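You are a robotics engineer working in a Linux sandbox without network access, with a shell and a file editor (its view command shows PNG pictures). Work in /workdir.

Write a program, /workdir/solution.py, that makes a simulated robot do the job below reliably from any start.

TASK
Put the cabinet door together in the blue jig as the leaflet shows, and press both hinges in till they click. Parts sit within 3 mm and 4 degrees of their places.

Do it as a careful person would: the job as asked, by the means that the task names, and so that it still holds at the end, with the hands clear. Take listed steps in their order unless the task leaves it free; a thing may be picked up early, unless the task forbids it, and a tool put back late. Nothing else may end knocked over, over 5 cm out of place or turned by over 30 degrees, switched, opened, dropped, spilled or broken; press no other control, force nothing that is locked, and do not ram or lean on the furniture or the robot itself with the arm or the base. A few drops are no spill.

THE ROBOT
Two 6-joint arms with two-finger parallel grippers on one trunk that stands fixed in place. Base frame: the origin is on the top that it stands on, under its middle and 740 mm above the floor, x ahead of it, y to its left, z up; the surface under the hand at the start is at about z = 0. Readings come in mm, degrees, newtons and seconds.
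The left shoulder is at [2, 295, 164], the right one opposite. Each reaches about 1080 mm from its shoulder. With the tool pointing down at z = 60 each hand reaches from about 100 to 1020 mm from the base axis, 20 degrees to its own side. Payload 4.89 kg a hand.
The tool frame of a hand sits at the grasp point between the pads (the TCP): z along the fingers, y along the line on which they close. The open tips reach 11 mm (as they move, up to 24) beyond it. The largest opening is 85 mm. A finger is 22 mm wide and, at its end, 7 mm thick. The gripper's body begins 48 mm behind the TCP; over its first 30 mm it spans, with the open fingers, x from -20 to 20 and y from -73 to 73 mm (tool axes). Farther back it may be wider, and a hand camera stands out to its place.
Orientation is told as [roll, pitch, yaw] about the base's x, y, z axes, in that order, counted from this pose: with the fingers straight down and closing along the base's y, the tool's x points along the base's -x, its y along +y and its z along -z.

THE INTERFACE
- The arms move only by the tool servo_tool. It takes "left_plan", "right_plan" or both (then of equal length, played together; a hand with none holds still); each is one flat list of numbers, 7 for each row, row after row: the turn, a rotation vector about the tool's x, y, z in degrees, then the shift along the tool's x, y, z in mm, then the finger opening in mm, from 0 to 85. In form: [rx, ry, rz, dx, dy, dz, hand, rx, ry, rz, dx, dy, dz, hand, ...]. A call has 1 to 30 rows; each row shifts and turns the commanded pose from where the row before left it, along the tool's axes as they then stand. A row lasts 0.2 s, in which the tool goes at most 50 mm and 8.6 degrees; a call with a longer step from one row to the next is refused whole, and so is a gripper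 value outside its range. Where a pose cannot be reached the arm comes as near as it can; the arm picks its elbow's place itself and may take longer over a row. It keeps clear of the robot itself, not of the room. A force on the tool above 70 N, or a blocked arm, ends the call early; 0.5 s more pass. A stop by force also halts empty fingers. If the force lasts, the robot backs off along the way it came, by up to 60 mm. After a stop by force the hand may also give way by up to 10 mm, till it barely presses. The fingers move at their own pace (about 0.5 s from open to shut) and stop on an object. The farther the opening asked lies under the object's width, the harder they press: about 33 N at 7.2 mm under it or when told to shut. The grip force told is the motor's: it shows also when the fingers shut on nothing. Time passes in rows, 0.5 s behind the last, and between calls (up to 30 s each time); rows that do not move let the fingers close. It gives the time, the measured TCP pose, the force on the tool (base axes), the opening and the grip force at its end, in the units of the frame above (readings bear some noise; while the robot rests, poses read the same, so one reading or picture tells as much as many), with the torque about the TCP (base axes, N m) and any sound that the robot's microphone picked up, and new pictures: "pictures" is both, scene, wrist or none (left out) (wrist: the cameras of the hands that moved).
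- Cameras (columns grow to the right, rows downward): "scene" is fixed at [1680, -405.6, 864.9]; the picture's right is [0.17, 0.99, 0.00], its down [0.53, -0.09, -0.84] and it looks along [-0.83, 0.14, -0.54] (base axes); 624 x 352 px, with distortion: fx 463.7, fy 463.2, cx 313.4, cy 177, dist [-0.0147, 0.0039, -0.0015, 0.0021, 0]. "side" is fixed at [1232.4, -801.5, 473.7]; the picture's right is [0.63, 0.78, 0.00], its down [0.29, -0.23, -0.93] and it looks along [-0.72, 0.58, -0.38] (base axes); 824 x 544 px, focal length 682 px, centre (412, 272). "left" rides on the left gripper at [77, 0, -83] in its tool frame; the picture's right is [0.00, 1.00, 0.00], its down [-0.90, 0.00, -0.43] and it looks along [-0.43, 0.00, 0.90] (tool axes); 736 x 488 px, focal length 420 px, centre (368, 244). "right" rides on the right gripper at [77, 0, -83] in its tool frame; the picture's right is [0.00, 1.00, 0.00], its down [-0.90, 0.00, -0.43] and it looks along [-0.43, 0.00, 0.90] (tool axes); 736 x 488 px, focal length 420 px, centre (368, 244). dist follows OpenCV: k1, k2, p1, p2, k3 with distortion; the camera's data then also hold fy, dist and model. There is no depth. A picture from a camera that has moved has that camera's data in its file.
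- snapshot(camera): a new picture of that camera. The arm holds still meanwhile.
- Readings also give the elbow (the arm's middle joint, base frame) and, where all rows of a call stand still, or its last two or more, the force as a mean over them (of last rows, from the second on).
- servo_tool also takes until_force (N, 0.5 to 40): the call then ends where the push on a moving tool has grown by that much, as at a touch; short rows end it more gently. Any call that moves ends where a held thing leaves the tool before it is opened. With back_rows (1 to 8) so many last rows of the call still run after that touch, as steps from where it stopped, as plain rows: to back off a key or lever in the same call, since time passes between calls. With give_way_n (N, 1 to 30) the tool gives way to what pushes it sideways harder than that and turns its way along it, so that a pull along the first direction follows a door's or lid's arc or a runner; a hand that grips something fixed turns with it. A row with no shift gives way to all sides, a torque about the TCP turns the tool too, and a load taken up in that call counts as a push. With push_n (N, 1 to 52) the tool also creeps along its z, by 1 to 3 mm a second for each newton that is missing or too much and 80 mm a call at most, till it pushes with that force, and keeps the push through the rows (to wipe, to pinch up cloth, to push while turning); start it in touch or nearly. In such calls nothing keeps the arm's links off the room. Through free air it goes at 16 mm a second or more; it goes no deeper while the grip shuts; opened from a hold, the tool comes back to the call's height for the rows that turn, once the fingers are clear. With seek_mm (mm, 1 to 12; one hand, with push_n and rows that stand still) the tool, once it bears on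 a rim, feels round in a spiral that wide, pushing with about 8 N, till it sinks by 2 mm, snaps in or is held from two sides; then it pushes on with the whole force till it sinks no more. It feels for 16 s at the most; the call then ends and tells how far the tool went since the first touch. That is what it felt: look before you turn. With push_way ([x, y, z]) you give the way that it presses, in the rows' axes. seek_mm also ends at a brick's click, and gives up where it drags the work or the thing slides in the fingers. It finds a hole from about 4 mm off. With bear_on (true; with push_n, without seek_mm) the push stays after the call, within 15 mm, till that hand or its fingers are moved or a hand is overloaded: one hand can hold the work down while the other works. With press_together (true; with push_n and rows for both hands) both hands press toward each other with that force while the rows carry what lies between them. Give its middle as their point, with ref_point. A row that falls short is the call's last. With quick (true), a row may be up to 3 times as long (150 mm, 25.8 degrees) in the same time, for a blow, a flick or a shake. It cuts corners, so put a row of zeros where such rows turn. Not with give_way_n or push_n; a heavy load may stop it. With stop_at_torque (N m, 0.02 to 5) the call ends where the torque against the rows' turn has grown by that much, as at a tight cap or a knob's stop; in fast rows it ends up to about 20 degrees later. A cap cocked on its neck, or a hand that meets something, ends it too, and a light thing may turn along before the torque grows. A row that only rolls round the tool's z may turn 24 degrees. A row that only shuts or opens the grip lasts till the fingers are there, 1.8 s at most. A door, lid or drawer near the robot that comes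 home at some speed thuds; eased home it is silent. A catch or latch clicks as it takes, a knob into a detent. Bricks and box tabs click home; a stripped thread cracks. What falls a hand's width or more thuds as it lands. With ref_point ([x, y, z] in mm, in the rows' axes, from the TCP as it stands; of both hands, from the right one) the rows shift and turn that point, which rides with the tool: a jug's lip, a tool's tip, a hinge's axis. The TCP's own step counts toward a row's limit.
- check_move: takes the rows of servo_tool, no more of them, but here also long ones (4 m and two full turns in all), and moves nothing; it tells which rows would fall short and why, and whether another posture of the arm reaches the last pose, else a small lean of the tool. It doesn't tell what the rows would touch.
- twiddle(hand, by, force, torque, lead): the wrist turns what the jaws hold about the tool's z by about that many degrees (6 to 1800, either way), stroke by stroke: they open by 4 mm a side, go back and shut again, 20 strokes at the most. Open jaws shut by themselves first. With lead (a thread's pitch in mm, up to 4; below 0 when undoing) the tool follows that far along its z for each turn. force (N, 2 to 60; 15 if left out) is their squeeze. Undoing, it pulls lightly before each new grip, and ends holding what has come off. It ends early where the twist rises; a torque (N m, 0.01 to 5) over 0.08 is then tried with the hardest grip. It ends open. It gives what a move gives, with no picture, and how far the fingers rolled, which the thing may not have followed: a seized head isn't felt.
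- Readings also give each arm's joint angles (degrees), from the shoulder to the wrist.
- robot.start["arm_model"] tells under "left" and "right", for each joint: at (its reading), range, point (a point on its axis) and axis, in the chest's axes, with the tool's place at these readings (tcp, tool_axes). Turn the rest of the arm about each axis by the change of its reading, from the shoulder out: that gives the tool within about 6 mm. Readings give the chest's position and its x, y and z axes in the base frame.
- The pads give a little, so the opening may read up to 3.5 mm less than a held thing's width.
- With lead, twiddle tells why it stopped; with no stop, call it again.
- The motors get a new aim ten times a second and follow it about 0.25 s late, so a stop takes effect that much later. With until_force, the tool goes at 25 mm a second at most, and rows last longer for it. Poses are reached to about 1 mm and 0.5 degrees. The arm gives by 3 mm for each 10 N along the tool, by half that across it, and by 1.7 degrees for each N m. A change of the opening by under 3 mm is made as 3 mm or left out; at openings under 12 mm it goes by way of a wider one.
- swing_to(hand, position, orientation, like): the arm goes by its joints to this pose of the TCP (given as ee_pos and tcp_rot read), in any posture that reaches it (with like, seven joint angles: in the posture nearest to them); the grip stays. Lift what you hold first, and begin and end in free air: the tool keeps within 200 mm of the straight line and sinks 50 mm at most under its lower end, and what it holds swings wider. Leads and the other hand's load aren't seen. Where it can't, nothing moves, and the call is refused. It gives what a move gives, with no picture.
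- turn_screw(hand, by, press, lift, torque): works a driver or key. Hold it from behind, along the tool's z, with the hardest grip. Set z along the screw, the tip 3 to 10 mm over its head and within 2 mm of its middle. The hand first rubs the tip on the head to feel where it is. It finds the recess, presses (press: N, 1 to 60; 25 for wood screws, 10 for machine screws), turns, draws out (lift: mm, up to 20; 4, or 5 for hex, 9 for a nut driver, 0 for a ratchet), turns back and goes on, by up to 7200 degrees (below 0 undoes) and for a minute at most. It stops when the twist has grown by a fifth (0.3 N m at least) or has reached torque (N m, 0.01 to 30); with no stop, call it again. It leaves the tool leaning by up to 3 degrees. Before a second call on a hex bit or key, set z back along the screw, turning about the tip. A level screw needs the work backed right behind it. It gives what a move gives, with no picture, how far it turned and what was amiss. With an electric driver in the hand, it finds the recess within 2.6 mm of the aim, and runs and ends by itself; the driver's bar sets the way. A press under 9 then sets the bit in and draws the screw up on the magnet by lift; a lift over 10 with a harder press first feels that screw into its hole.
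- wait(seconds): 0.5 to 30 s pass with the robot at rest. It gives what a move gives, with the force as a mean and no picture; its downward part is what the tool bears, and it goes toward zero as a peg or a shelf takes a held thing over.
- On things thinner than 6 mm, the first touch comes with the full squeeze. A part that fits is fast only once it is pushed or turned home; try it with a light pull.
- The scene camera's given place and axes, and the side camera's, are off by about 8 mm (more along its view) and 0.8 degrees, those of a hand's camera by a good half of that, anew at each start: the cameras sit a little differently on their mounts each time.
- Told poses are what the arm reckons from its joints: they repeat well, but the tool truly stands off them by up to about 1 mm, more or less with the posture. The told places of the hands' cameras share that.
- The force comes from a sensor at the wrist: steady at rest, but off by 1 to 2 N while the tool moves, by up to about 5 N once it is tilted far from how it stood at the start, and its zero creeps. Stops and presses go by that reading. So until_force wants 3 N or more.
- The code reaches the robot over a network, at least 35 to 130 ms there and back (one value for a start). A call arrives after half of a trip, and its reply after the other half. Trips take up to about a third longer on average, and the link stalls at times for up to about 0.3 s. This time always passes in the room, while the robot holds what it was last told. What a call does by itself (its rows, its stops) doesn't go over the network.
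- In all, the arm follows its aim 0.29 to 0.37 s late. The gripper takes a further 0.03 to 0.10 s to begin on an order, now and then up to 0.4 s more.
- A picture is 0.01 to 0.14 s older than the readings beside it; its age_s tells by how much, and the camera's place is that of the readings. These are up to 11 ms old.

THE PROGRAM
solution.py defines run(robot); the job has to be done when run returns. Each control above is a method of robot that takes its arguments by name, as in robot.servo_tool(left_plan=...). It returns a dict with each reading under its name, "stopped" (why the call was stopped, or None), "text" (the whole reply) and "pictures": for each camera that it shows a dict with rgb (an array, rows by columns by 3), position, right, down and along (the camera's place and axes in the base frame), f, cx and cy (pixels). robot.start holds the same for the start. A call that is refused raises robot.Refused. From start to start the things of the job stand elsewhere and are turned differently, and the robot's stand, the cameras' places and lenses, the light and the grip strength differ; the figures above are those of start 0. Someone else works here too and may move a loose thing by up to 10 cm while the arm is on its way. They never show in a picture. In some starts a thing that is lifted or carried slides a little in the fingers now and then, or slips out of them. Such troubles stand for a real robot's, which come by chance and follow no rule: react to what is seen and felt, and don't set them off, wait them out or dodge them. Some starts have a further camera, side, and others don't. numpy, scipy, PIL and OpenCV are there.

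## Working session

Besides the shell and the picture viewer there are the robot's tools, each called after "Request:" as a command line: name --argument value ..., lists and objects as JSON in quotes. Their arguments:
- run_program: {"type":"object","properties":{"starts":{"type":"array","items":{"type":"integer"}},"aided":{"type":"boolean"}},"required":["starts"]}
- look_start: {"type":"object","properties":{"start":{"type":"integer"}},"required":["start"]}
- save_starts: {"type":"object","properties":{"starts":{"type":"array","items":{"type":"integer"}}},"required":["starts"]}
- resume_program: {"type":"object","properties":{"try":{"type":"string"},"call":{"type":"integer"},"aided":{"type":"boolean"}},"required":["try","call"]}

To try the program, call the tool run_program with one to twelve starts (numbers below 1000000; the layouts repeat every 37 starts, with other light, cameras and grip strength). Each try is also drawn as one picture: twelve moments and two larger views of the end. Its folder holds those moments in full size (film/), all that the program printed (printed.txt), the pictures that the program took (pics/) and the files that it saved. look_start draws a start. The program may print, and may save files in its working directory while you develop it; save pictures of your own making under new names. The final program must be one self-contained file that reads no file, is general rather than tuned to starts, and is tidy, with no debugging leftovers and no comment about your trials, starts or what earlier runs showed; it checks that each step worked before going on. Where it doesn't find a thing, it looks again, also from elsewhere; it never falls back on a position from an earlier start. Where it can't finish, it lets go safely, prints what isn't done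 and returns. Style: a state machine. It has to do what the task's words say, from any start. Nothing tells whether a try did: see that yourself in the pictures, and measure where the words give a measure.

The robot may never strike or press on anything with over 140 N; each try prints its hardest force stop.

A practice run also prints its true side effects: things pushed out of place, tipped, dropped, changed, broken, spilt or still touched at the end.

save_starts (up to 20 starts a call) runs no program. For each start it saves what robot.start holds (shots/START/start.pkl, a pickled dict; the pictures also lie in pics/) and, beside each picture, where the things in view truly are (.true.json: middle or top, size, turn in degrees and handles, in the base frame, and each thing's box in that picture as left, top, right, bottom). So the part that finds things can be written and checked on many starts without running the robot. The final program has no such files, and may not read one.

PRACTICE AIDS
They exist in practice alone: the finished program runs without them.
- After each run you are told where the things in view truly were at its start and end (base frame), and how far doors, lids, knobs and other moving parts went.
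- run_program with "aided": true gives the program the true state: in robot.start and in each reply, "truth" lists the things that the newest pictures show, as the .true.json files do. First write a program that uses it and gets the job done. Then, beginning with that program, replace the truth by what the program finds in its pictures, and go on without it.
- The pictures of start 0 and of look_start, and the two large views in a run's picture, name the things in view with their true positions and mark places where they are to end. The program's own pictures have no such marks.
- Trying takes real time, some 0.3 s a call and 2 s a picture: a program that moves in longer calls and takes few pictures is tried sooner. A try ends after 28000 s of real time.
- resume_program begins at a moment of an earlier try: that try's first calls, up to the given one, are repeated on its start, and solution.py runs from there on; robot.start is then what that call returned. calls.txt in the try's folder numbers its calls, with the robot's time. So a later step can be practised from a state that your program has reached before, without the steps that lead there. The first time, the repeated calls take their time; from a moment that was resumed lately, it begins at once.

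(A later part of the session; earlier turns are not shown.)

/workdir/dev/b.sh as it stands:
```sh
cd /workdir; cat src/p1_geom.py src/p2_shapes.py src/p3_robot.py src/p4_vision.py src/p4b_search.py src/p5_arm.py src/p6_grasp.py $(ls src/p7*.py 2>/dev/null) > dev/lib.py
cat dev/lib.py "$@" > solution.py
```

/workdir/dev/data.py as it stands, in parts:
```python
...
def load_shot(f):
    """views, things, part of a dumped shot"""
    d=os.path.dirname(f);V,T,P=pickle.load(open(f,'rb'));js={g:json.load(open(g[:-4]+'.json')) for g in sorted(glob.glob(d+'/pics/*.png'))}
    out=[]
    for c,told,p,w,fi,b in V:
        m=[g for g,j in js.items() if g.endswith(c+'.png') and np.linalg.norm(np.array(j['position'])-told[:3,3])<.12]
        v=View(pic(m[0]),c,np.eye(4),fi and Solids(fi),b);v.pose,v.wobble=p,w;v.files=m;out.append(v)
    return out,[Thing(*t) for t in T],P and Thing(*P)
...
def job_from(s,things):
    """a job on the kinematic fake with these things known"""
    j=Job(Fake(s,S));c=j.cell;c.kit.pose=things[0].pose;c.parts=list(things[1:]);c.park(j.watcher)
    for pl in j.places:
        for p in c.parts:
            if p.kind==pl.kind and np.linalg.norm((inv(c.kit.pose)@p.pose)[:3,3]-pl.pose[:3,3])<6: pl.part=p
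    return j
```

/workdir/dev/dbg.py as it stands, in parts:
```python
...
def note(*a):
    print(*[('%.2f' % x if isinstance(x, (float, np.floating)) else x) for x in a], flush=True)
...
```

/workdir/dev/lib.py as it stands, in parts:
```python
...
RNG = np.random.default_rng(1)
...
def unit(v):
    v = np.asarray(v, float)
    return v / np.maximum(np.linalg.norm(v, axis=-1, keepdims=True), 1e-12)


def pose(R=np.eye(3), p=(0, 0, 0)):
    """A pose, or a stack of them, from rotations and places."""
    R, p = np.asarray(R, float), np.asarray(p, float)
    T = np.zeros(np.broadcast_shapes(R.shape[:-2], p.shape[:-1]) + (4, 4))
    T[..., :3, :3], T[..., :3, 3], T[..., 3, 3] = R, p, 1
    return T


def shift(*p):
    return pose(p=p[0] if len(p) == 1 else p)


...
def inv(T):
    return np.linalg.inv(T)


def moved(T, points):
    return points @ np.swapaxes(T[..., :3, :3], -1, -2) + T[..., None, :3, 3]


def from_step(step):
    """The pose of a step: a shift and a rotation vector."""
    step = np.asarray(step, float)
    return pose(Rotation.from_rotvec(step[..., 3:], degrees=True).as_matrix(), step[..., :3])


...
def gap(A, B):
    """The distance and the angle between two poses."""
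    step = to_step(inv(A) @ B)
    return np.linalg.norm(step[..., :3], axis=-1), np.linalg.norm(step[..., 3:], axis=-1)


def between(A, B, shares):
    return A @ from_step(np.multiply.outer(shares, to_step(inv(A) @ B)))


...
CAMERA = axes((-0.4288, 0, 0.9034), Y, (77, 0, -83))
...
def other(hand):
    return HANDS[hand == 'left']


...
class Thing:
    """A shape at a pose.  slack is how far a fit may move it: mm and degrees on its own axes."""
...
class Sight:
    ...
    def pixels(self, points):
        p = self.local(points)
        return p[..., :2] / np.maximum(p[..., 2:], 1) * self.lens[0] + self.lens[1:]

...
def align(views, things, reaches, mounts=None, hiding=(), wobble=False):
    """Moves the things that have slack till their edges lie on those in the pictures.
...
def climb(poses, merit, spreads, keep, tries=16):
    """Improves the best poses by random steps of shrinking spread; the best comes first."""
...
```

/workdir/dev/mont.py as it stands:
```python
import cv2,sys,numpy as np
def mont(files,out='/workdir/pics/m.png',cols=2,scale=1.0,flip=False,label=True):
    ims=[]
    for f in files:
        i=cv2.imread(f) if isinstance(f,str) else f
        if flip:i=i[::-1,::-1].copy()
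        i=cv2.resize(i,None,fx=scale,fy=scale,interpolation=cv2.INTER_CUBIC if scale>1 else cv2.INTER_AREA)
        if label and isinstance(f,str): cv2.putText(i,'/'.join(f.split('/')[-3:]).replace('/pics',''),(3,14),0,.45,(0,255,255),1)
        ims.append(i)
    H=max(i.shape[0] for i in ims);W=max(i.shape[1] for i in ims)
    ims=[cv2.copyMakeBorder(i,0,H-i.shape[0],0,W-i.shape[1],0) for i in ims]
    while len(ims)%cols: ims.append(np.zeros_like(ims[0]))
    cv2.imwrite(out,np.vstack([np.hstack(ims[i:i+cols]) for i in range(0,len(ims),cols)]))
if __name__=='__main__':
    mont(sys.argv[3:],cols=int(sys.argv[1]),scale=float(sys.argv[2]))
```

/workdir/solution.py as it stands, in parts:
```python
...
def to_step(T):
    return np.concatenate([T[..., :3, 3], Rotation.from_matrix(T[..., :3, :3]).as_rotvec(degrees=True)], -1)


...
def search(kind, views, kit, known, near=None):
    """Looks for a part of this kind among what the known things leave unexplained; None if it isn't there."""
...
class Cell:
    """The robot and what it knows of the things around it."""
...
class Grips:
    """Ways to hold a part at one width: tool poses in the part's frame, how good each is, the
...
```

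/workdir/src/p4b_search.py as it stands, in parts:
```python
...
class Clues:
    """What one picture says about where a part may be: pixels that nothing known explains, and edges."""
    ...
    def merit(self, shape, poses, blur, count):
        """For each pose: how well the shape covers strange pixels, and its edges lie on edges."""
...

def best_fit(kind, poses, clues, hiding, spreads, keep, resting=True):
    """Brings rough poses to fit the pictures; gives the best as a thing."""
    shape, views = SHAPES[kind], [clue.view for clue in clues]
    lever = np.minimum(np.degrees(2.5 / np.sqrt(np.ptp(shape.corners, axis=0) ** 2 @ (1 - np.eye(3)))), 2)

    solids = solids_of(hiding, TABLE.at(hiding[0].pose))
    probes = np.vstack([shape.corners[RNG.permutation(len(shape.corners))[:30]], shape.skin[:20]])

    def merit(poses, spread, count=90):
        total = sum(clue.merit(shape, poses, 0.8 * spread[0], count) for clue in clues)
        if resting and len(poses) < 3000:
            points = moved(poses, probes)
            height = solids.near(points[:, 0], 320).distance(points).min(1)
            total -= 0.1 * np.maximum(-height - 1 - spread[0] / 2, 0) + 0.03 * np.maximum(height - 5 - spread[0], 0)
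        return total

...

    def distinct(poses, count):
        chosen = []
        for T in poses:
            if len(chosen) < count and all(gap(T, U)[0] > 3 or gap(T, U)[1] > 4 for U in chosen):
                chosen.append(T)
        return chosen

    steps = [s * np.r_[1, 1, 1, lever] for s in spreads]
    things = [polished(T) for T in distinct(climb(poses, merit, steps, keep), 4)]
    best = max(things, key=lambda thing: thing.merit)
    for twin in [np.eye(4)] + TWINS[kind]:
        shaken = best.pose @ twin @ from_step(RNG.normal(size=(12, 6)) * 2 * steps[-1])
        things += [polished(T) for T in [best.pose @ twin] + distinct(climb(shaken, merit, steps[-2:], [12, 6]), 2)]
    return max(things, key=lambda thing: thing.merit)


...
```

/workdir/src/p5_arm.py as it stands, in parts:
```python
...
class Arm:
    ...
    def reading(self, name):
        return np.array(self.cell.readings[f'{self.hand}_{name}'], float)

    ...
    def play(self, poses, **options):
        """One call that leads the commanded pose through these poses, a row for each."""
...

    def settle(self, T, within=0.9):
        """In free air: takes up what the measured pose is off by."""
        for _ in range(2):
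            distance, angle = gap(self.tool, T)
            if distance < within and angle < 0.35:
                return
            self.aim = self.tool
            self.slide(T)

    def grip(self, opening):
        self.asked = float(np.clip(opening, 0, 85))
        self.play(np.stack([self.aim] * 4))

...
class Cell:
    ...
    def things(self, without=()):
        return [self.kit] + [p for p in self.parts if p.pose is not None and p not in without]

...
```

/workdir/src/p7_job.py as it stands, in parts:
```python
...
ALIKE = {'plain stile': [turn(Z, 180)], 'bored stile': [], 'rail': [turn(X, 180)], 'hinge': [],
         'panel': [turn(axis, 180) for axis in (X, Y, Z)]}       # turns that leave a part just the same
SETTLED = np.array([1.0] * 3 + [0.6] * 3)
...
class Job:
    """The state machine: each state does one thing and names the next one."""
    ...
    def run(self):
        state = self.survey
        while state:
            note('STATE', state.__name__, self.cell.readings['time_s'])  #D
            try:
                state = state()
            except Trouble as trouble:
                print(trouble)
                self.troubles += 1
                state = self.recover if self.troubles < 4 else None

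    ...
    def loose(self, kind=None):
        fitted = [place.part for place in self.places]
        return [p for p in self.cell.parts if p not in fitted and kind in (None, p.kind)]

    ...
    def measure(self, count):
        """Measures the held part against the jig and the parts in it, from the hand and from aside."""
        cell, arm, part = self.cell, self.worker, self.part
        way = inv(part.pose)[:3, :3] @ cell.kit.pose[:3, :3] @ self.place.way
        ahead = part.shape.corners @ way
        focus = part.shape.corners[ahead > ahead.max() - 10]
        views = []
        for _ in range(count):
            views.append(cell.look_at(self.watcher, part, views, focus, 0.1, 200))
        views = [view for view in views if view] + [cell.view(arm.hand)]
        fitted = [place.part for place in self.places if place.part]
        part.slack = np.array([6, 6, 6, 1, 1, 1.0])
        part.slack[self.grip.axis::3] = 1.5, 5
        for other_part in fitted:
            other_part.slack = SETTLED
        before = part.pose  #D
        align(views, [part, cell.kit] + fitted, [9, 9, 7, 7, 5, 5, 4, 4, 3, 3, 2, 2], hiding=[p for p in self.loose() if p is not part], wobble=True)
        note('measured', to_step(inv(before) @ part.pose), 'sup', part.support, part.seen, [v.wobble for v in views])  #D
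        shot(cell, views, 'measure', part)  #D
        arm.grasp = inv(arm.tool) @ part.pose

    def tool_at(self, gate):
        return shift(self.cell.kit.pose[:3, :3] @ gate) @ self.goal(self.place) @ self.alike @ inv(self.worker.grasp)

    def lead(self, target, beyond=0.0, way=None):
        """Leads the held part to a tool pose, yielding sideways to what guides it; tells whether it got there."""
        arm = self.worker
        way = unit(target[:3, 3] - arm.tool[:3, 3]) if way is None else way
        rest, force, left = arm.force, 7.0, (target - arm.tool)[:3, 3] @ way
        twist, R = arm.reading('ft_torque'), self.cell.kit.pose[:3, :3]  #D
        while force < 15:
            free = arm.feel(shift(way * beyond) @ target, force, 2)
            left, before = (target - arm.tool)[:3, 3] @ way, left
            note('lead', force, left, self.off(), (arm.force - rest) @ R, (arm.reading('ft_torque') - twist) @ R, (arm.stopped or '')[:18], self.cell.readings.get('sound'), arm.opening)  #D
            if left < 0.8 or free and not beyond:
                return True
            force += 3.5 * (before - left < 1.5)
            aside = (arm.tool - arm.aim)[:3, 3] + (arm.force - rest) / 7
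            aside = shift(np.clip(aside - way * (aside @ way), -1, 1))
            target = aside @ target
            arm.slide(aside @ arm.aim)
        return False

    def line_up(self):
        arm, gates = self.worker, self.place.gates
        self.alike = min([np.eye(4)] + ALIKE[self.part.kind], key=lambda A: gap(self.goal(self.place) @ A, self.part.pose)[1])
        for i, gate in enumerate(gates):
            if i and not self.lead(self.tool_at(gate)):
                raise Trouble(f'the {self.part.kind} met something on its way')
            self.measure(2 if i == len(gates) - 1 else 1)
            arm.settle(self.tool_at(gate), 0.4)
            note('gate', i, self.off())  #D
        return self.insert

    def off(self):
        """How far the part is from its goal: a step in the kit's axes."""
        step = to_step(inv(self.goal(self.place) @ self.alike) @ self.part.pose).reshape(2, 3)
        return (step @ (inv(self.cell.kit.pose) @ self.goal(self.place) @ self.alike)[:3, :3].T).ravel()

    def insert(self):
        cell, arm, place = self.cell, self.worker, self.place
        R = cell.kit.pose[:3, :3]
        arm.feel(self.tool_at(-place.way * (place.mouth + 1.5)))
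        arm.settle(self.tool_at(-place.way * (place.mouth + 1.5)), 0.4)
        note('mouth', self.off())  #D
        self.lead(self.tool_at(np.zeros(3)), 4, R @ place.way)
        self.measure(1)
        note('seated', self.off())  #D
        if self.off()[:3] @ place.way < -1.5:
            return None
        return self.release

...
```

View /workdir/pics/m.png

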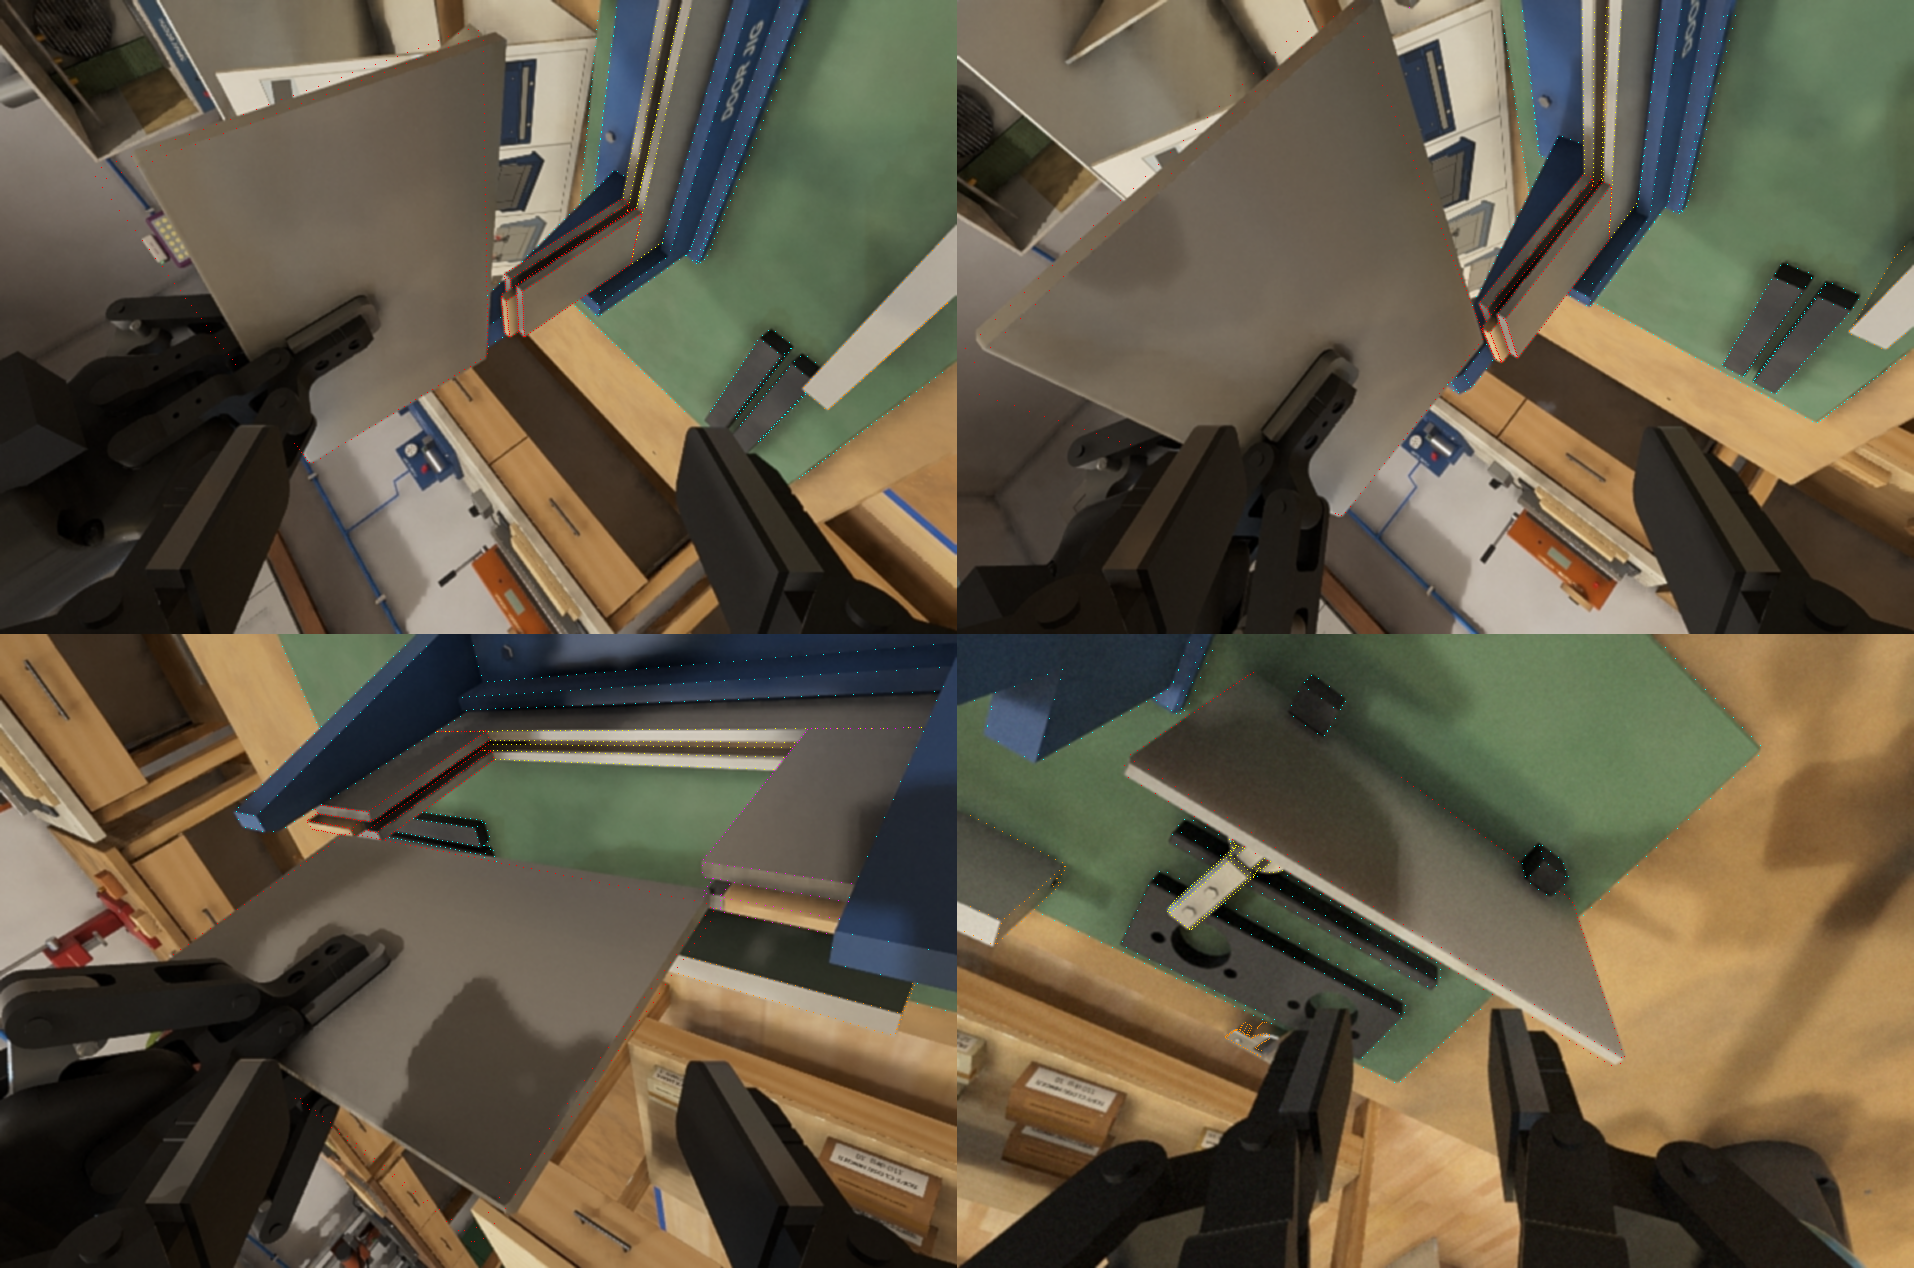

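```bash
cd /workdir; cat >> src/p4b_search.py <<'E'


def slid_poses(part, tool, views, kit, known):
    """The likeliest poses of a held part that may have slid and turned between the fingers."""
    clues = [Clues(view, kit, known, part.middle) for view in views]
    pads, closing = tool @ shift(0, 0, 8), abs(tool[:3, 1] @ part.pose[:3, :3]) > 0.7
    steps = RNG.normal(size=(4000, 6)) * [10, 0, 10, 0, 14, 0]
    lever = np.degrees(2.5 / np.linalg.norm(np.ptp(part.shape.corners, axis=0)))
    poses = climb(pads @ from_step(steps) @ inv(pads) @ part.pose,
                  lambda poses, spread: sum(clue.merit(part.shape, poses, 0.8 * spread.max(), 120) for clue in clues),
                  [s * np.r_[~closing, closing * min(lever, 1)] for s in (3, 1.5, 0.7)], [60, 30, 16])
    return distinct(poses, 4)
E
python - <<'E'
s=open('/workdir/src/p4b_search.py').read()
a=s.index("    def distinct(poses, count):");b=s.index("    steps = [s * np.r_[1, 1, 1, lever]")
s=s[:a]+s[b:]
s=s.replace("def best_fit(",'''def distinct(poses, count):
    """The first poses that differ from each other."""
    chosen = []
    for T in poses:
        if len(chosen) < count and all(gap(T, U)[0] > 3 or gap(T, U)[1] > 4 for U in chosen):
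            chosen.append(T)
    return chosen


def best_fit(''')
open('/workdir/src/p4b_search.py','w').write(s)
E
sh dev/b.sh dev/dbg.py; cd dev; cat > p2.py <<'E'
from data import *
import sys
d=sys.argv[1]
for f in sorted(glob.glob(f'/workdir/runs/{d}/d*_measure.pkl')):
    V,T,P=load_shot(f);T=[t for t in T if gap(t.pose,P.pose)[0]>1e-3]
    tool=V[-1].told@inv(CAMERA);t0=time.time()
    out=[]
    for U in [P.pose]+slid_poses(P,tool,V,T[0],T[1:]):
        p=Thing(P.kind,U,np.array([6,6,6,2,2,2.]));align(V,[p],[5,4,3,3,2,2],hiding=T)
        out.append('%.2f/%d (%.1f %.1f)'%(p.support,p.seen,*gap(p.pose,P.pose)))
    print(f[-15:-12],P.kind,len(V),*out,'%.1fs'%(time.time()-t0))
E
python p2.py 013_start1
```

```text
d05 plain stile 2 0.92/406 (0.1 0.1) 0.90/400 (1.3 0.1) 1.2s
d06 plain stile 2 0.94/425 (0.0 0.0) 0.85/426 (2.9 0.0) 1.2s
d07 plain stile 3 0.91/729 (0.0 0.0) 0.89/735 (0.4 0.0) 0.91/712 (6.4 0.0) 0.91/728 (0.0 0.0) 1.6s
d08 plain stile 2 0.84/391 (0.0 0.1) 0.83/375 (20.8 0.1) 0.84/388 (0.0 0.1) 0.84/391 (0.0 0.1) 0.83/376 (9.3 0.1) 1.1s
d13 rail 2 0.83/543 (0.0 0.1) 0.84/543 (0.0 0.1) 0.48/430 (10.3 13.4) 1.0s
d14 rail 3 0.90/643 (0.0 0.0) 0.54/661 (4.8 7.6) 0.42/677 (14.4 1.6) 1.5s
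d15 rail 2 0.85/467 (0.0 0.0) 0.46/334 (8.7 17.5) 0.47/358 (11.0 17.2) 1.0s
d20 rail 2 0.74/606 (0.0 0.1) 0.76/606 (0.0 0.1) 1.0s
d21 rail 3 0.82/821 (0.0 0.0) 0.58/829 (1.1 1.3) 1.5s
d22 rail 2 0.75/467 (0.0 0.0) 0.75/467 (0.0 0.0) 1.0s
d27 rail 2 0.89/544 (0.0 0.0) 0.89/545 (0.0 0.0) 1.0s
d28 rail 3 0.83/753 (0.0 0.0) 0.82/753 (0.0 0.0) 0.68/758 (3.9 0.2) 0.72/743 (8.6 0.1) 0.41/794 (6.6 4.6) 1.8s
d29 rail 2 0.84/330 (0.0 0.0) 0.49/373 (9.8 9.4) 0.48/374 (7.4 9.5) 0.58/345 (7.3 3.3) 0.72/340 (0.3 0.6) 1.2s
d34 panel 2 0.55/226 (0.1 0.1) 0.89/235 (4.7 3.0) 1.0s
d35 panel 3 0.44/378 (0.1 0.1) 0.87/409 (3.9 3.1) 1.5s
d36 panel 2 0.29/180 (0.2 0.1) 0.29/191 (17.2 29.7) 0.38/193 (13.1 29.4) 0.36/189 (11.4 33.2) 0.33/196 (17.8 28.9) 1.0s
```

```bash
cd /workdir/dev; cat > p3.py <<'E'
from data import *
def crop(v,P,half=45,scale=7):
    u=v.pixels(P[None])[0].astype(int);im=v.image[...,::-1].clip(0,255).astype(np.uint8);im=cv2.copyMakeBorder(im,half,half,half,half,0)
    c=im[u[1]:u[1]+2*half,u[0]:u[0]+2*half];c=(255*(c/255.)**.7).astype(np.uint8)
    return cv2.resize(c,None,fx=scale,fy=scale,interpolation=cv2.INTER_CUBIC)
if __name__=='__main__':
    ims=[]
    V,T,P=load_shot('/workdir/runs/013_start1/d35_measure.pkl');K=T[0].pose
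    for v,p in ((V[1],(103,40,190)),(V[1],(-105,40,190)),(V[0],(-105,40,190))): ims.append(crop(v,moved(K,np.array([p]))[0]))
    V,T,P=load_shot('/workdir/runs/013_start1/d34_measure.pkl')
    ims.append(crop(V[0],moved(P.pose,np.array([[-101.5,0,-61.5]]))[0]));ims.append(crop(V[0],moved(P.pose,np.array([[101.5,0,-61.5]]))[0]))
    V,T,P=load_shot('/workdir/runs/013_start1/d36_measure.pkl');ims.append(crop(V[0],moved(K,np.array([[105,40,190]]))[0]))
    mont(ims,cols=3)
E
python p3.py
```

```text
(no output)
```

View /workdir/pics/m.png

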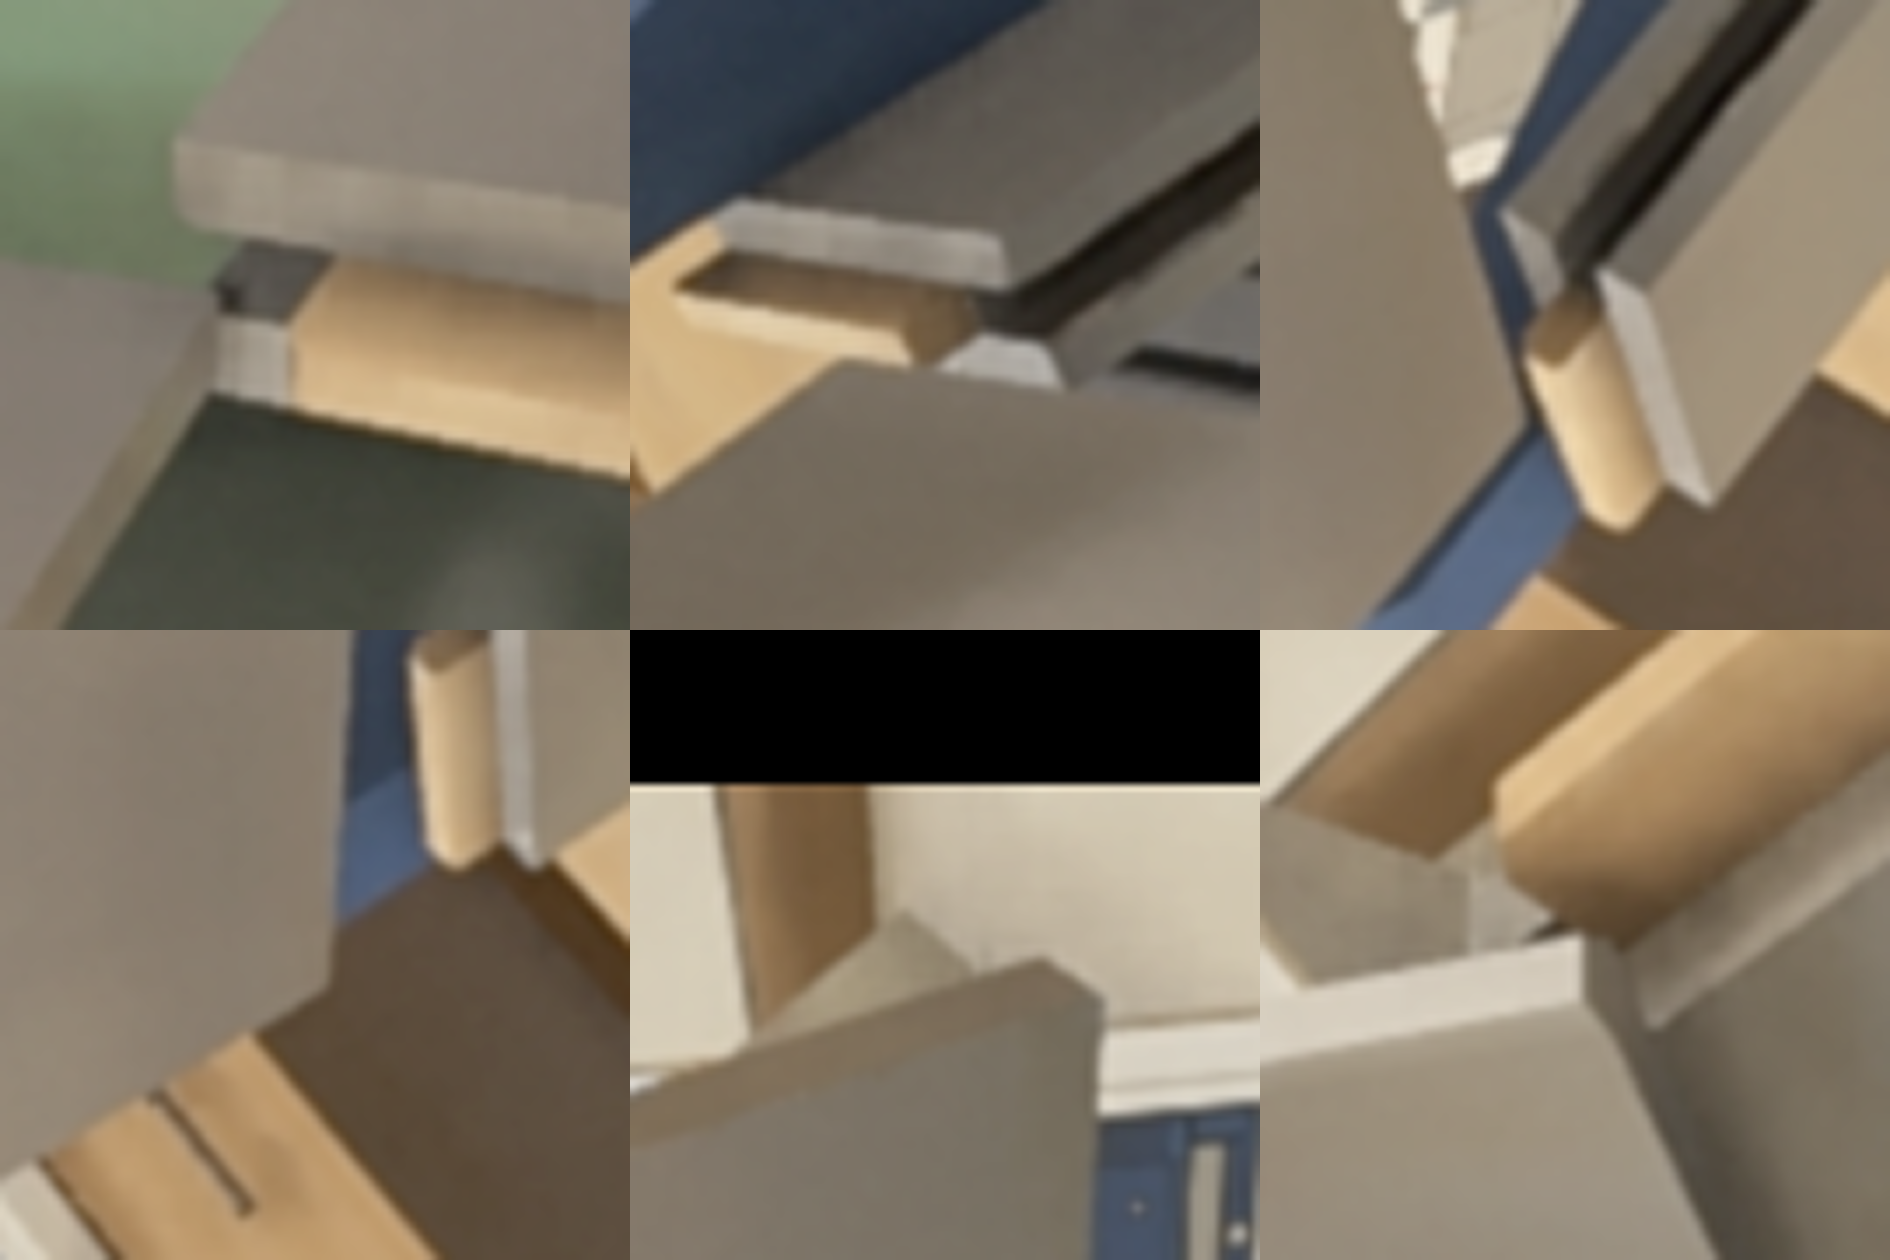

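```bash
cd /workdir; python - <<'E'
s=open('src/p5_arm.py').read()
s=s.replace('''    def settle(self''','''    def probe(self, T):
        """Goes a short way and rests; gives the force and the torque on the tool there."""
        rows = 1 + int(gap(self.aim, T)[0] / 3)
        self.play(between(self.aim, T, np.minimum(np.arange(1, rows + 4) / rows, 1)))
        return np.array([self.force, self.reading('ft_torque')])

    def settle(self''')
open('src/p5_arm.py','w').write(s)
s=open('src/p7_job.py').read()
a=s.index("    def lead(self");b=s.index("    def line_up(self")
s=s[:a]+'''    def lead(self, target, way, home=False):
        """Leads the held part step by step to a tool pose, yielding sideways to what guides it.

        Tells whether it got there.  A part that is going home is led on till it bears.
        """
        arm = self.worker
        rest = arm.probe(arm.aim)
        length = left = (target - arm.tool)[:3, 3] @ way
        step, aside, checks = 3.0, np.zeros(3), 0
        while checks < 4:
            force, torque = arm.probe(shift(way * min(step, left + 1.5 * home) + aside) @ arm.aim) - rest
            left, push, twist = (target - arm.tool)[:3, 3] @ way, -force @ way, abs(torque @ arm.tool[:3, 1])
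            R = self.cell.kit.pose[:3, :3]  #D
            note('lead', self.off(), force @ R, torque @ R, self.cell.readings.get('sound') or '')  #D
            if left < 1 and (push > 2.5 or left < -1 or not home):
                return True
            aside = force + way * push
            aside = np.clip((aside - np.clip(aside, -0.6, 0.6)) / 4, -0.6, 0.6)
            step = 3.0 if length - left < 16 else np.clip(left - 12, 3, 20)
            if push > 7 or twist > 0.2:
                step, checks = (-1.0, 1.5)[checks % 2], checks + 1
        return False

'''+s[b:]
s=s.replace("not self.lead(self.tool_at(gate)):","not self.lead(self.tool_at(gate), unit((self.tool_at(gate) - arm.tool)[:3, 3])):")
s=s.replace("self.lead(self.tool_at(np.zeros(3)), 4, R @ place.way)","self.lead(self.tool_at(np.zeros(3)), R @ place.way, True)")
a=s.index("        fitted = [place.part for place in self.places if place.part]\n        part.slack");b=s.index("        note('measured'")
s=s[:a]+'''        fitted = [place.part for place in self.places if place.part]
        slack = np.array([6, 6, 6, 1, 1, 1.0])
        slack[self.grip.axis::3] = 1.5, 5
        before, others = part.pose, cell.things([part])
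        fits = [Thing(part.kind, T, slack) for T in [part.pose] + slid_poses(part, arm.tool, views, cell.kit, others[1:])]
        for fit in fits:
            align(views, [fit], [5, 4, 3, 3, 2, 2], hiding=others)
        part.pose = max(fits, key=lambda fit: fit.support - 0.06 * (fit is not fits[0])).pose
        part.slack = slack
        for other_part in fitted:
            other_part.slack = SETTLED
        align(views, [part, cell.kit] + fitted, [5, 4, 4, 3, 3, 2, 2], hiding=[p for p in self.loose() if p is not part], wobble=True)
'''+s[b:]
s=s.replace("'sup', part.support, part.seen, [v.wobble for v in views])","'sup', part.support, int(part.seen))")
open('src/p7_job.py','w').write(s)
E
sh dev/b.sh dev/dbg.py; grep -n ' 5[12][0-9]\.' runs/013_start1/calls.txt
```

```text
204:204 512.8 s servo_tool
205:205 512.9 s snapshot
206:206 513.0 s snapshot
207:207 518.4 s servo_tool
208:208 520.1 s servo_tool
209:209 525.7 s servo_tool
210:210 527.5 s servo_tool
211:211 527.5 s snapshot
```

```bash
cd /workdir; cat >> dev/dbg.py <<'E'
CALLS = [0]
_call = Cell.call
def call(self, *a, **k):
    CALLS[0] += 1
    return _call(self, *a, **k)
Cell.call = call
_snap = Cell.view
def snap(self, camera, picture=None):
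    CALLS[0] += picture is None
    return _snap(self, camera, picture)
Cell.view = snap
def dump(job, state):
    c = job.cell
    if c.kit.pose is None: return
    ix = lambda p: c.parts.index(p) if p in c.parts else None
    allp = job.places + job.stands
    g = getattr(job, 'grip', None)
    d = dict(state=state, kit=c.kit.pose, mounts=c.mounts, parts=[(p.kind, p.pose) for p in c.parts], fitted=[ix(p.part) for p in job.places],
             arms={h: (a.aim, a.asked, ix(a.held), a.grasp, a.width) for h, a in c.arms.items()}, part=ix(job.part), worker=job.worker.hand,
             target=job.target and allp.index(job.target), place=job.place and allp.index(job.place), grip=g and g.__dict__,
             alike=getattr(job, 'alike', None), then=getattr(job, 'then', None) and job.then.__name__)
    pickle.dump(d, open('s%03d_%s.pkl' % (CALLS[0], state), 'wb'))
def run(robot):
    if 'RESUME' not in globals():
        return Job(robot).run()
    import base64
    d = pickle.loads(base64.b64decode(RESUME)); CALLS[0] = d['call']
    start = dict(robot.start); start['arm_model'] = d['arm_model']
    start['pictures'] = {h: dict(p, rgb=np.zeros((488, 736, 3), np.uint8)) for h, p in d['pictures'].items()}
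    robot.start = start
    job = Job(robot); c = job.cell; allp = job.places + job.stands
    c.kit.pose, c.mounts, c.parts = d['kit'], d['mounts'], [Thing(*p) for p in d['parts']]
    at = lambda L, i: None if i is None else L[i]
    for p, i in zip(job.places, d['fitted']): p.part = at(c.parts, i)
    for h, (aim, asked, held, grasp, width) in d.get('arms', {}).items():
        a = c.arms[h]; a.aim, a.asked, a.held, a.grasp, a.width = aim, asked, at(c.parts, held), grasp, width
    job.part, job.target, job.place, job.alike = at(c.parts, d.get('part')), at(allp, d.get('target')), at(allp, d.get('place')), d.get('alike')
    job.worker, job.watcher = c.arms[d.get('worker', 'right')], c.arms[other(d.get('worker', 'right'))]
    if d.get('grip'): job.grip = Grips(**d['grip'])
    if d.get('then'): job.then = getattr(job, d['then'])
    job.survey = getattr(job, d['state'])
    job.run()
E
cat > dev/res.py <<'E'
"""res.py run call [state]: builds solution.py to resume there"""
import sys,glob,pickle,base64,os,re
run,call=sys.argv[1],int(sys.argv[2])
d=pickle.load(open(sorted(glob.glob(f'/workdir/runs/{run}/s{call:03d}_*.pkl'),key=os.path.getmtime)[-1],'rb'));d['call']=call
if len(sys.argv)>3: d['state']=sys.argv[3]
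n=int(re.search(r'start(\d+)',run)[1]);f=f'/workdir/shots/{n}/start.pkl'
st=pickle.load(open(f if os.path.exists(f) else f'/workdir/shots/{n%37}/start.pkl','rb'))
d['arm_model']=st['arm_model'];d['pictures']={h:{k:st['pictures'][h][k] for k in('f','cx','cy')} for h in('left','right')}
os.system('sh /workdir/dev/b.sh dev/dbg.py '+' '.join(sys.argv[4:]))
open('/workdir/solution.py','a').write('\nRESUME = %r\n'%base64.b64encode(pickle.dumps(d)).decode())
print(d['state'])
E
python - <<'E'
s=open('/workdir/src/p7_job.py').read()
s=s.replace("            note('STATE', state.__name__, self.cell.readings['time_s'])  #D\n","            note('STATE', state.__name__, self.cell.readings['time_s'], CALLS[0]), dump(self, state.__name__)  #D\n")
open('/workdir/src/p7_job.py','w').write(s)
E
cd dev; python - <<'E'
from data import *
V,T,P=load_shot('/workdir/runs/013_start1/d30_released.pkl');j=job_from(1,T);c=j.cell
mounts={v.camera:inv(v.told)@v.pose@inv(from_step(v.wobble)) for v in V}
print([to_step(m) for m in mounts.values()])
fit=[c.parts.index(p.part) if p.part else None for p in j.places];print(fit)
for p in j.places:
    if p.part and gap(p.part.pose,c.kit.pose@p.pose)[1]>20: p.part.pose=p.part.pose@ALIKE[p.kind][0];print('flip',p.kind,gap(p.part.pose,c.kit.pose@p.pose))
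pickle.dump(dict(state='choose',kit=T[0].pose,mounts=mounts,parts=[(p.kind,p.pose) for p in c.parts],fitted=fit),open('/workdir/runs/013_start1/s208_choose.pkl','wb'))
E
python res.py 013_start1 208
```

```text
[array([-1.03, -2.01,  0.08, -0.22, -0.13, -0.29]), array([ 4.18,  2.74, -3.06,  0.15, -0.07, -0.18])]
[1, 3, 4, None, None, None, None]
choose
```

Request:
resume_program --try "013_start1" --call 208

```text
start 1: the program ran to its end; ended at 903 s after 181 calls; force stops 0; side effects: door hinge2 is still touched; picture: runs/014_start1/film.png
truly, at the start (base frame, mm): plain stile middle [575.0, -146.0, 41.0], turned 135.0 degrees; tenoned rail middle [781.0, -418.0, 22.0], turned 23.0 degrees; tenoned rail middle [670.0, -366.0, 22.0], turned 139.0 degrees; door panel middle [297.0, -7.0, 74.0], turned 135.0 degrees; bored stile middle [622.0, -99.0, 41.0], turned -45.0 degrees; press-in hinge middle [404.0, 7.0, 29.0], turned 120.0 degrees; press-in hinge middle [421.0, 148.0, 22.0], turned -53.0 degrees; door leaflet middle [514.0, -565.0, 133.0], turned 129.0 degrees; door jig middle [484.0, -237.0, 119.0], turned 135.0 degrees; door kit board middle [534.0, -187.0, 17.0], turned 135.0 degrees
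truly, at the end (base frame, mm): plain stile middle [506.0, -216.0, 53.0], turned 135.0 degrees; tenoned rail middle [420.0, -131.0, 134.0], turned -45.0 degrees; tenoned rail middle [591.0, -302.0, 134.0], turned 136.0 degrees; door panel middle [506.0, -216.0, 133.0], turned -45.0 degrees; bored stile middle [505.0, -217.0, 216.0], turned -45.0 degrees; press-in hinge middle [404.0, 6.0, 29.0], turned 120.0 degrees; press-in hinge middle [454.0, -147.0, 245.0], turned -45.0 degrees; door jig middle [484.0, -237.0, 119.0], turned 135.0 degrees; door kit board middle [534.0, -187.0, 17.0], turned 135.0 degrees
 4.77 -2.99 -3.67  4.81] [ 85.   30.5 221.5]
STATE locate 788.40 335
   hinge [ 313.1 -179.9   14.8] x [0.14 0.97 0.2 ] up [0.2  0.03 0.98] sup 0.85 575 cover 0.93
STATE plan 798.50 339
plan line_up 2.58 39.80 [27.31  0.   29.06] [-0.26  0.   -0.97] [ 0.97  0.   -0.26] [ 85.09  31.34 222.13  69.31 -69.39  69.3 ]
STATE take 798.50 339
still 0.80 293.77 0.96 [ 0.1  -0.13 -0.03 -0.16  0.25  0.03]
still 0.72 237.98 0.88 [ 0.32 -0.14  0.02 -0.25  0.27 -0.11]
gripped 16.00 [0.5 0.4 0.8] [-0.21 -0.75 -0.73 -0.02  0.    0.06]
lifted 16.00 [ 0.   0.3 -0.2]
STATE carry 815.00 347
STATE line_up 819.40 348
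measured [ 0.05 -0.42  0.15 -0.44  0.21 -0.07] sup 0.74 368
gate 0 [  0.18 -45.83  -0.73  -0.     0.07   0.18]
lead [  0.04 -42.01  -0.72  -0.     0.07   0.18] [-0.49 -0.35  0.4 ] [-0.03  0.   -0.06] 
lead [ -0.24 -39.74  -0.22  -0.     0.07   0.18] [-0.21  0.35  0.2 ] [-0.03  0.    0.  ] 
lead [ -0.31 -36.14  -0.52  -0.     0.07   0.18] [ 0.07 -0.07 -0.3 ] [0.06 0.03 0.02] 
lead [  0.04 -33.1   -0.72  -0.     0.07   0.18] [-0.21 -0.07  0.2 ] [-0.02  0.01 -0.01] 
lead [  0.47 -30.69  -0.02  -0.     0.07   0.18] [ 0.07  0.07 -0.  ] [-0.01  0.03  0.02] 
lead [  0.26 -27.94  -0.22  -0.     0.07   0.18] [-0.14  0.    0.1 ] [-0.01  0.02 -0.01] 
lead [  0.12 -24.68  -0.51  -0.     0.07   0.18] [-0.14 -0.57 -0.2 ] [ 0.04  0.01 -0.01] 
lead [ -0.09 -20.94  -0.71  -0.     0.07   0.18] [-0.07  0.07 -0.1 ] [-0.01  0.01  0.02] 
lead [ -0.3  -18.6   -0.11  -0.     0.07   0.18] [-0.14  0.   -0.1 ] [ 0.01  0.01 -0.02] 
lead [  0.19 -15.85  -0.11  -0.     0.07   0.18] [-0.42 -0.14  0.1 ] [-0.01  0.01 -0.05] 
measured [-0.54  0.14 -0.27  0.29 -0.37  0.02] sup 0.75 605
gate 1 [  0.11 -16.25   0.15  -0.32   0.11  -0.05]
STATE insert 873.40 373
mouth [ -0.03 -13.7    0.15  -0.32   0.11  -0.05]
lead [ -0.1  -10.26   0.01  -0.22   0.09  -0.15] [-0.21  0.21  0.2 ] [-0.01  0.   -0.03] 
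lead [ 0.53 -7.5  -0.49 -0.22  0.09 -0.15] [-0.5  -0.78  0.3 ] [-0.01 -0.02 -0.07] 
lead [-0.45 -4.11 -0.09 -0.22  0.09 -0.15] [-0.14 -0.42  0.5 ] [-0.06 -0.01 -0.02] 
lead [-0.08 -1.85 -0.19 -0.22  0.09 -0.05] [-0.71 -1.7   0.4 ] [-0.07 -0.06 -0.09] 
lead [-0.15 -1.52  0.05 -0.72  0.14  0.04] [ -0.36 -10.25   1.39] [-0.26 -0.04 -0.04] 
lead [-0.28 -1.47  0.11 -0.62  0.11  0.05] [ 0.21 -7.57  0.2 ] [-0.21 -0.04 -0.02] 
lead [-0.1  -1.29  0.2  -0.82  0.14 -0.06] [ -0.   -10.89   0.59] [-0.29 -0.04  0.  ] 
measured [ 0.26  0.13  0.18 -0.04  0.23  0.11] sup 0.74 343
seated [-0.06 -1.82 -0.38  0.16 -0.   -0.21]
```

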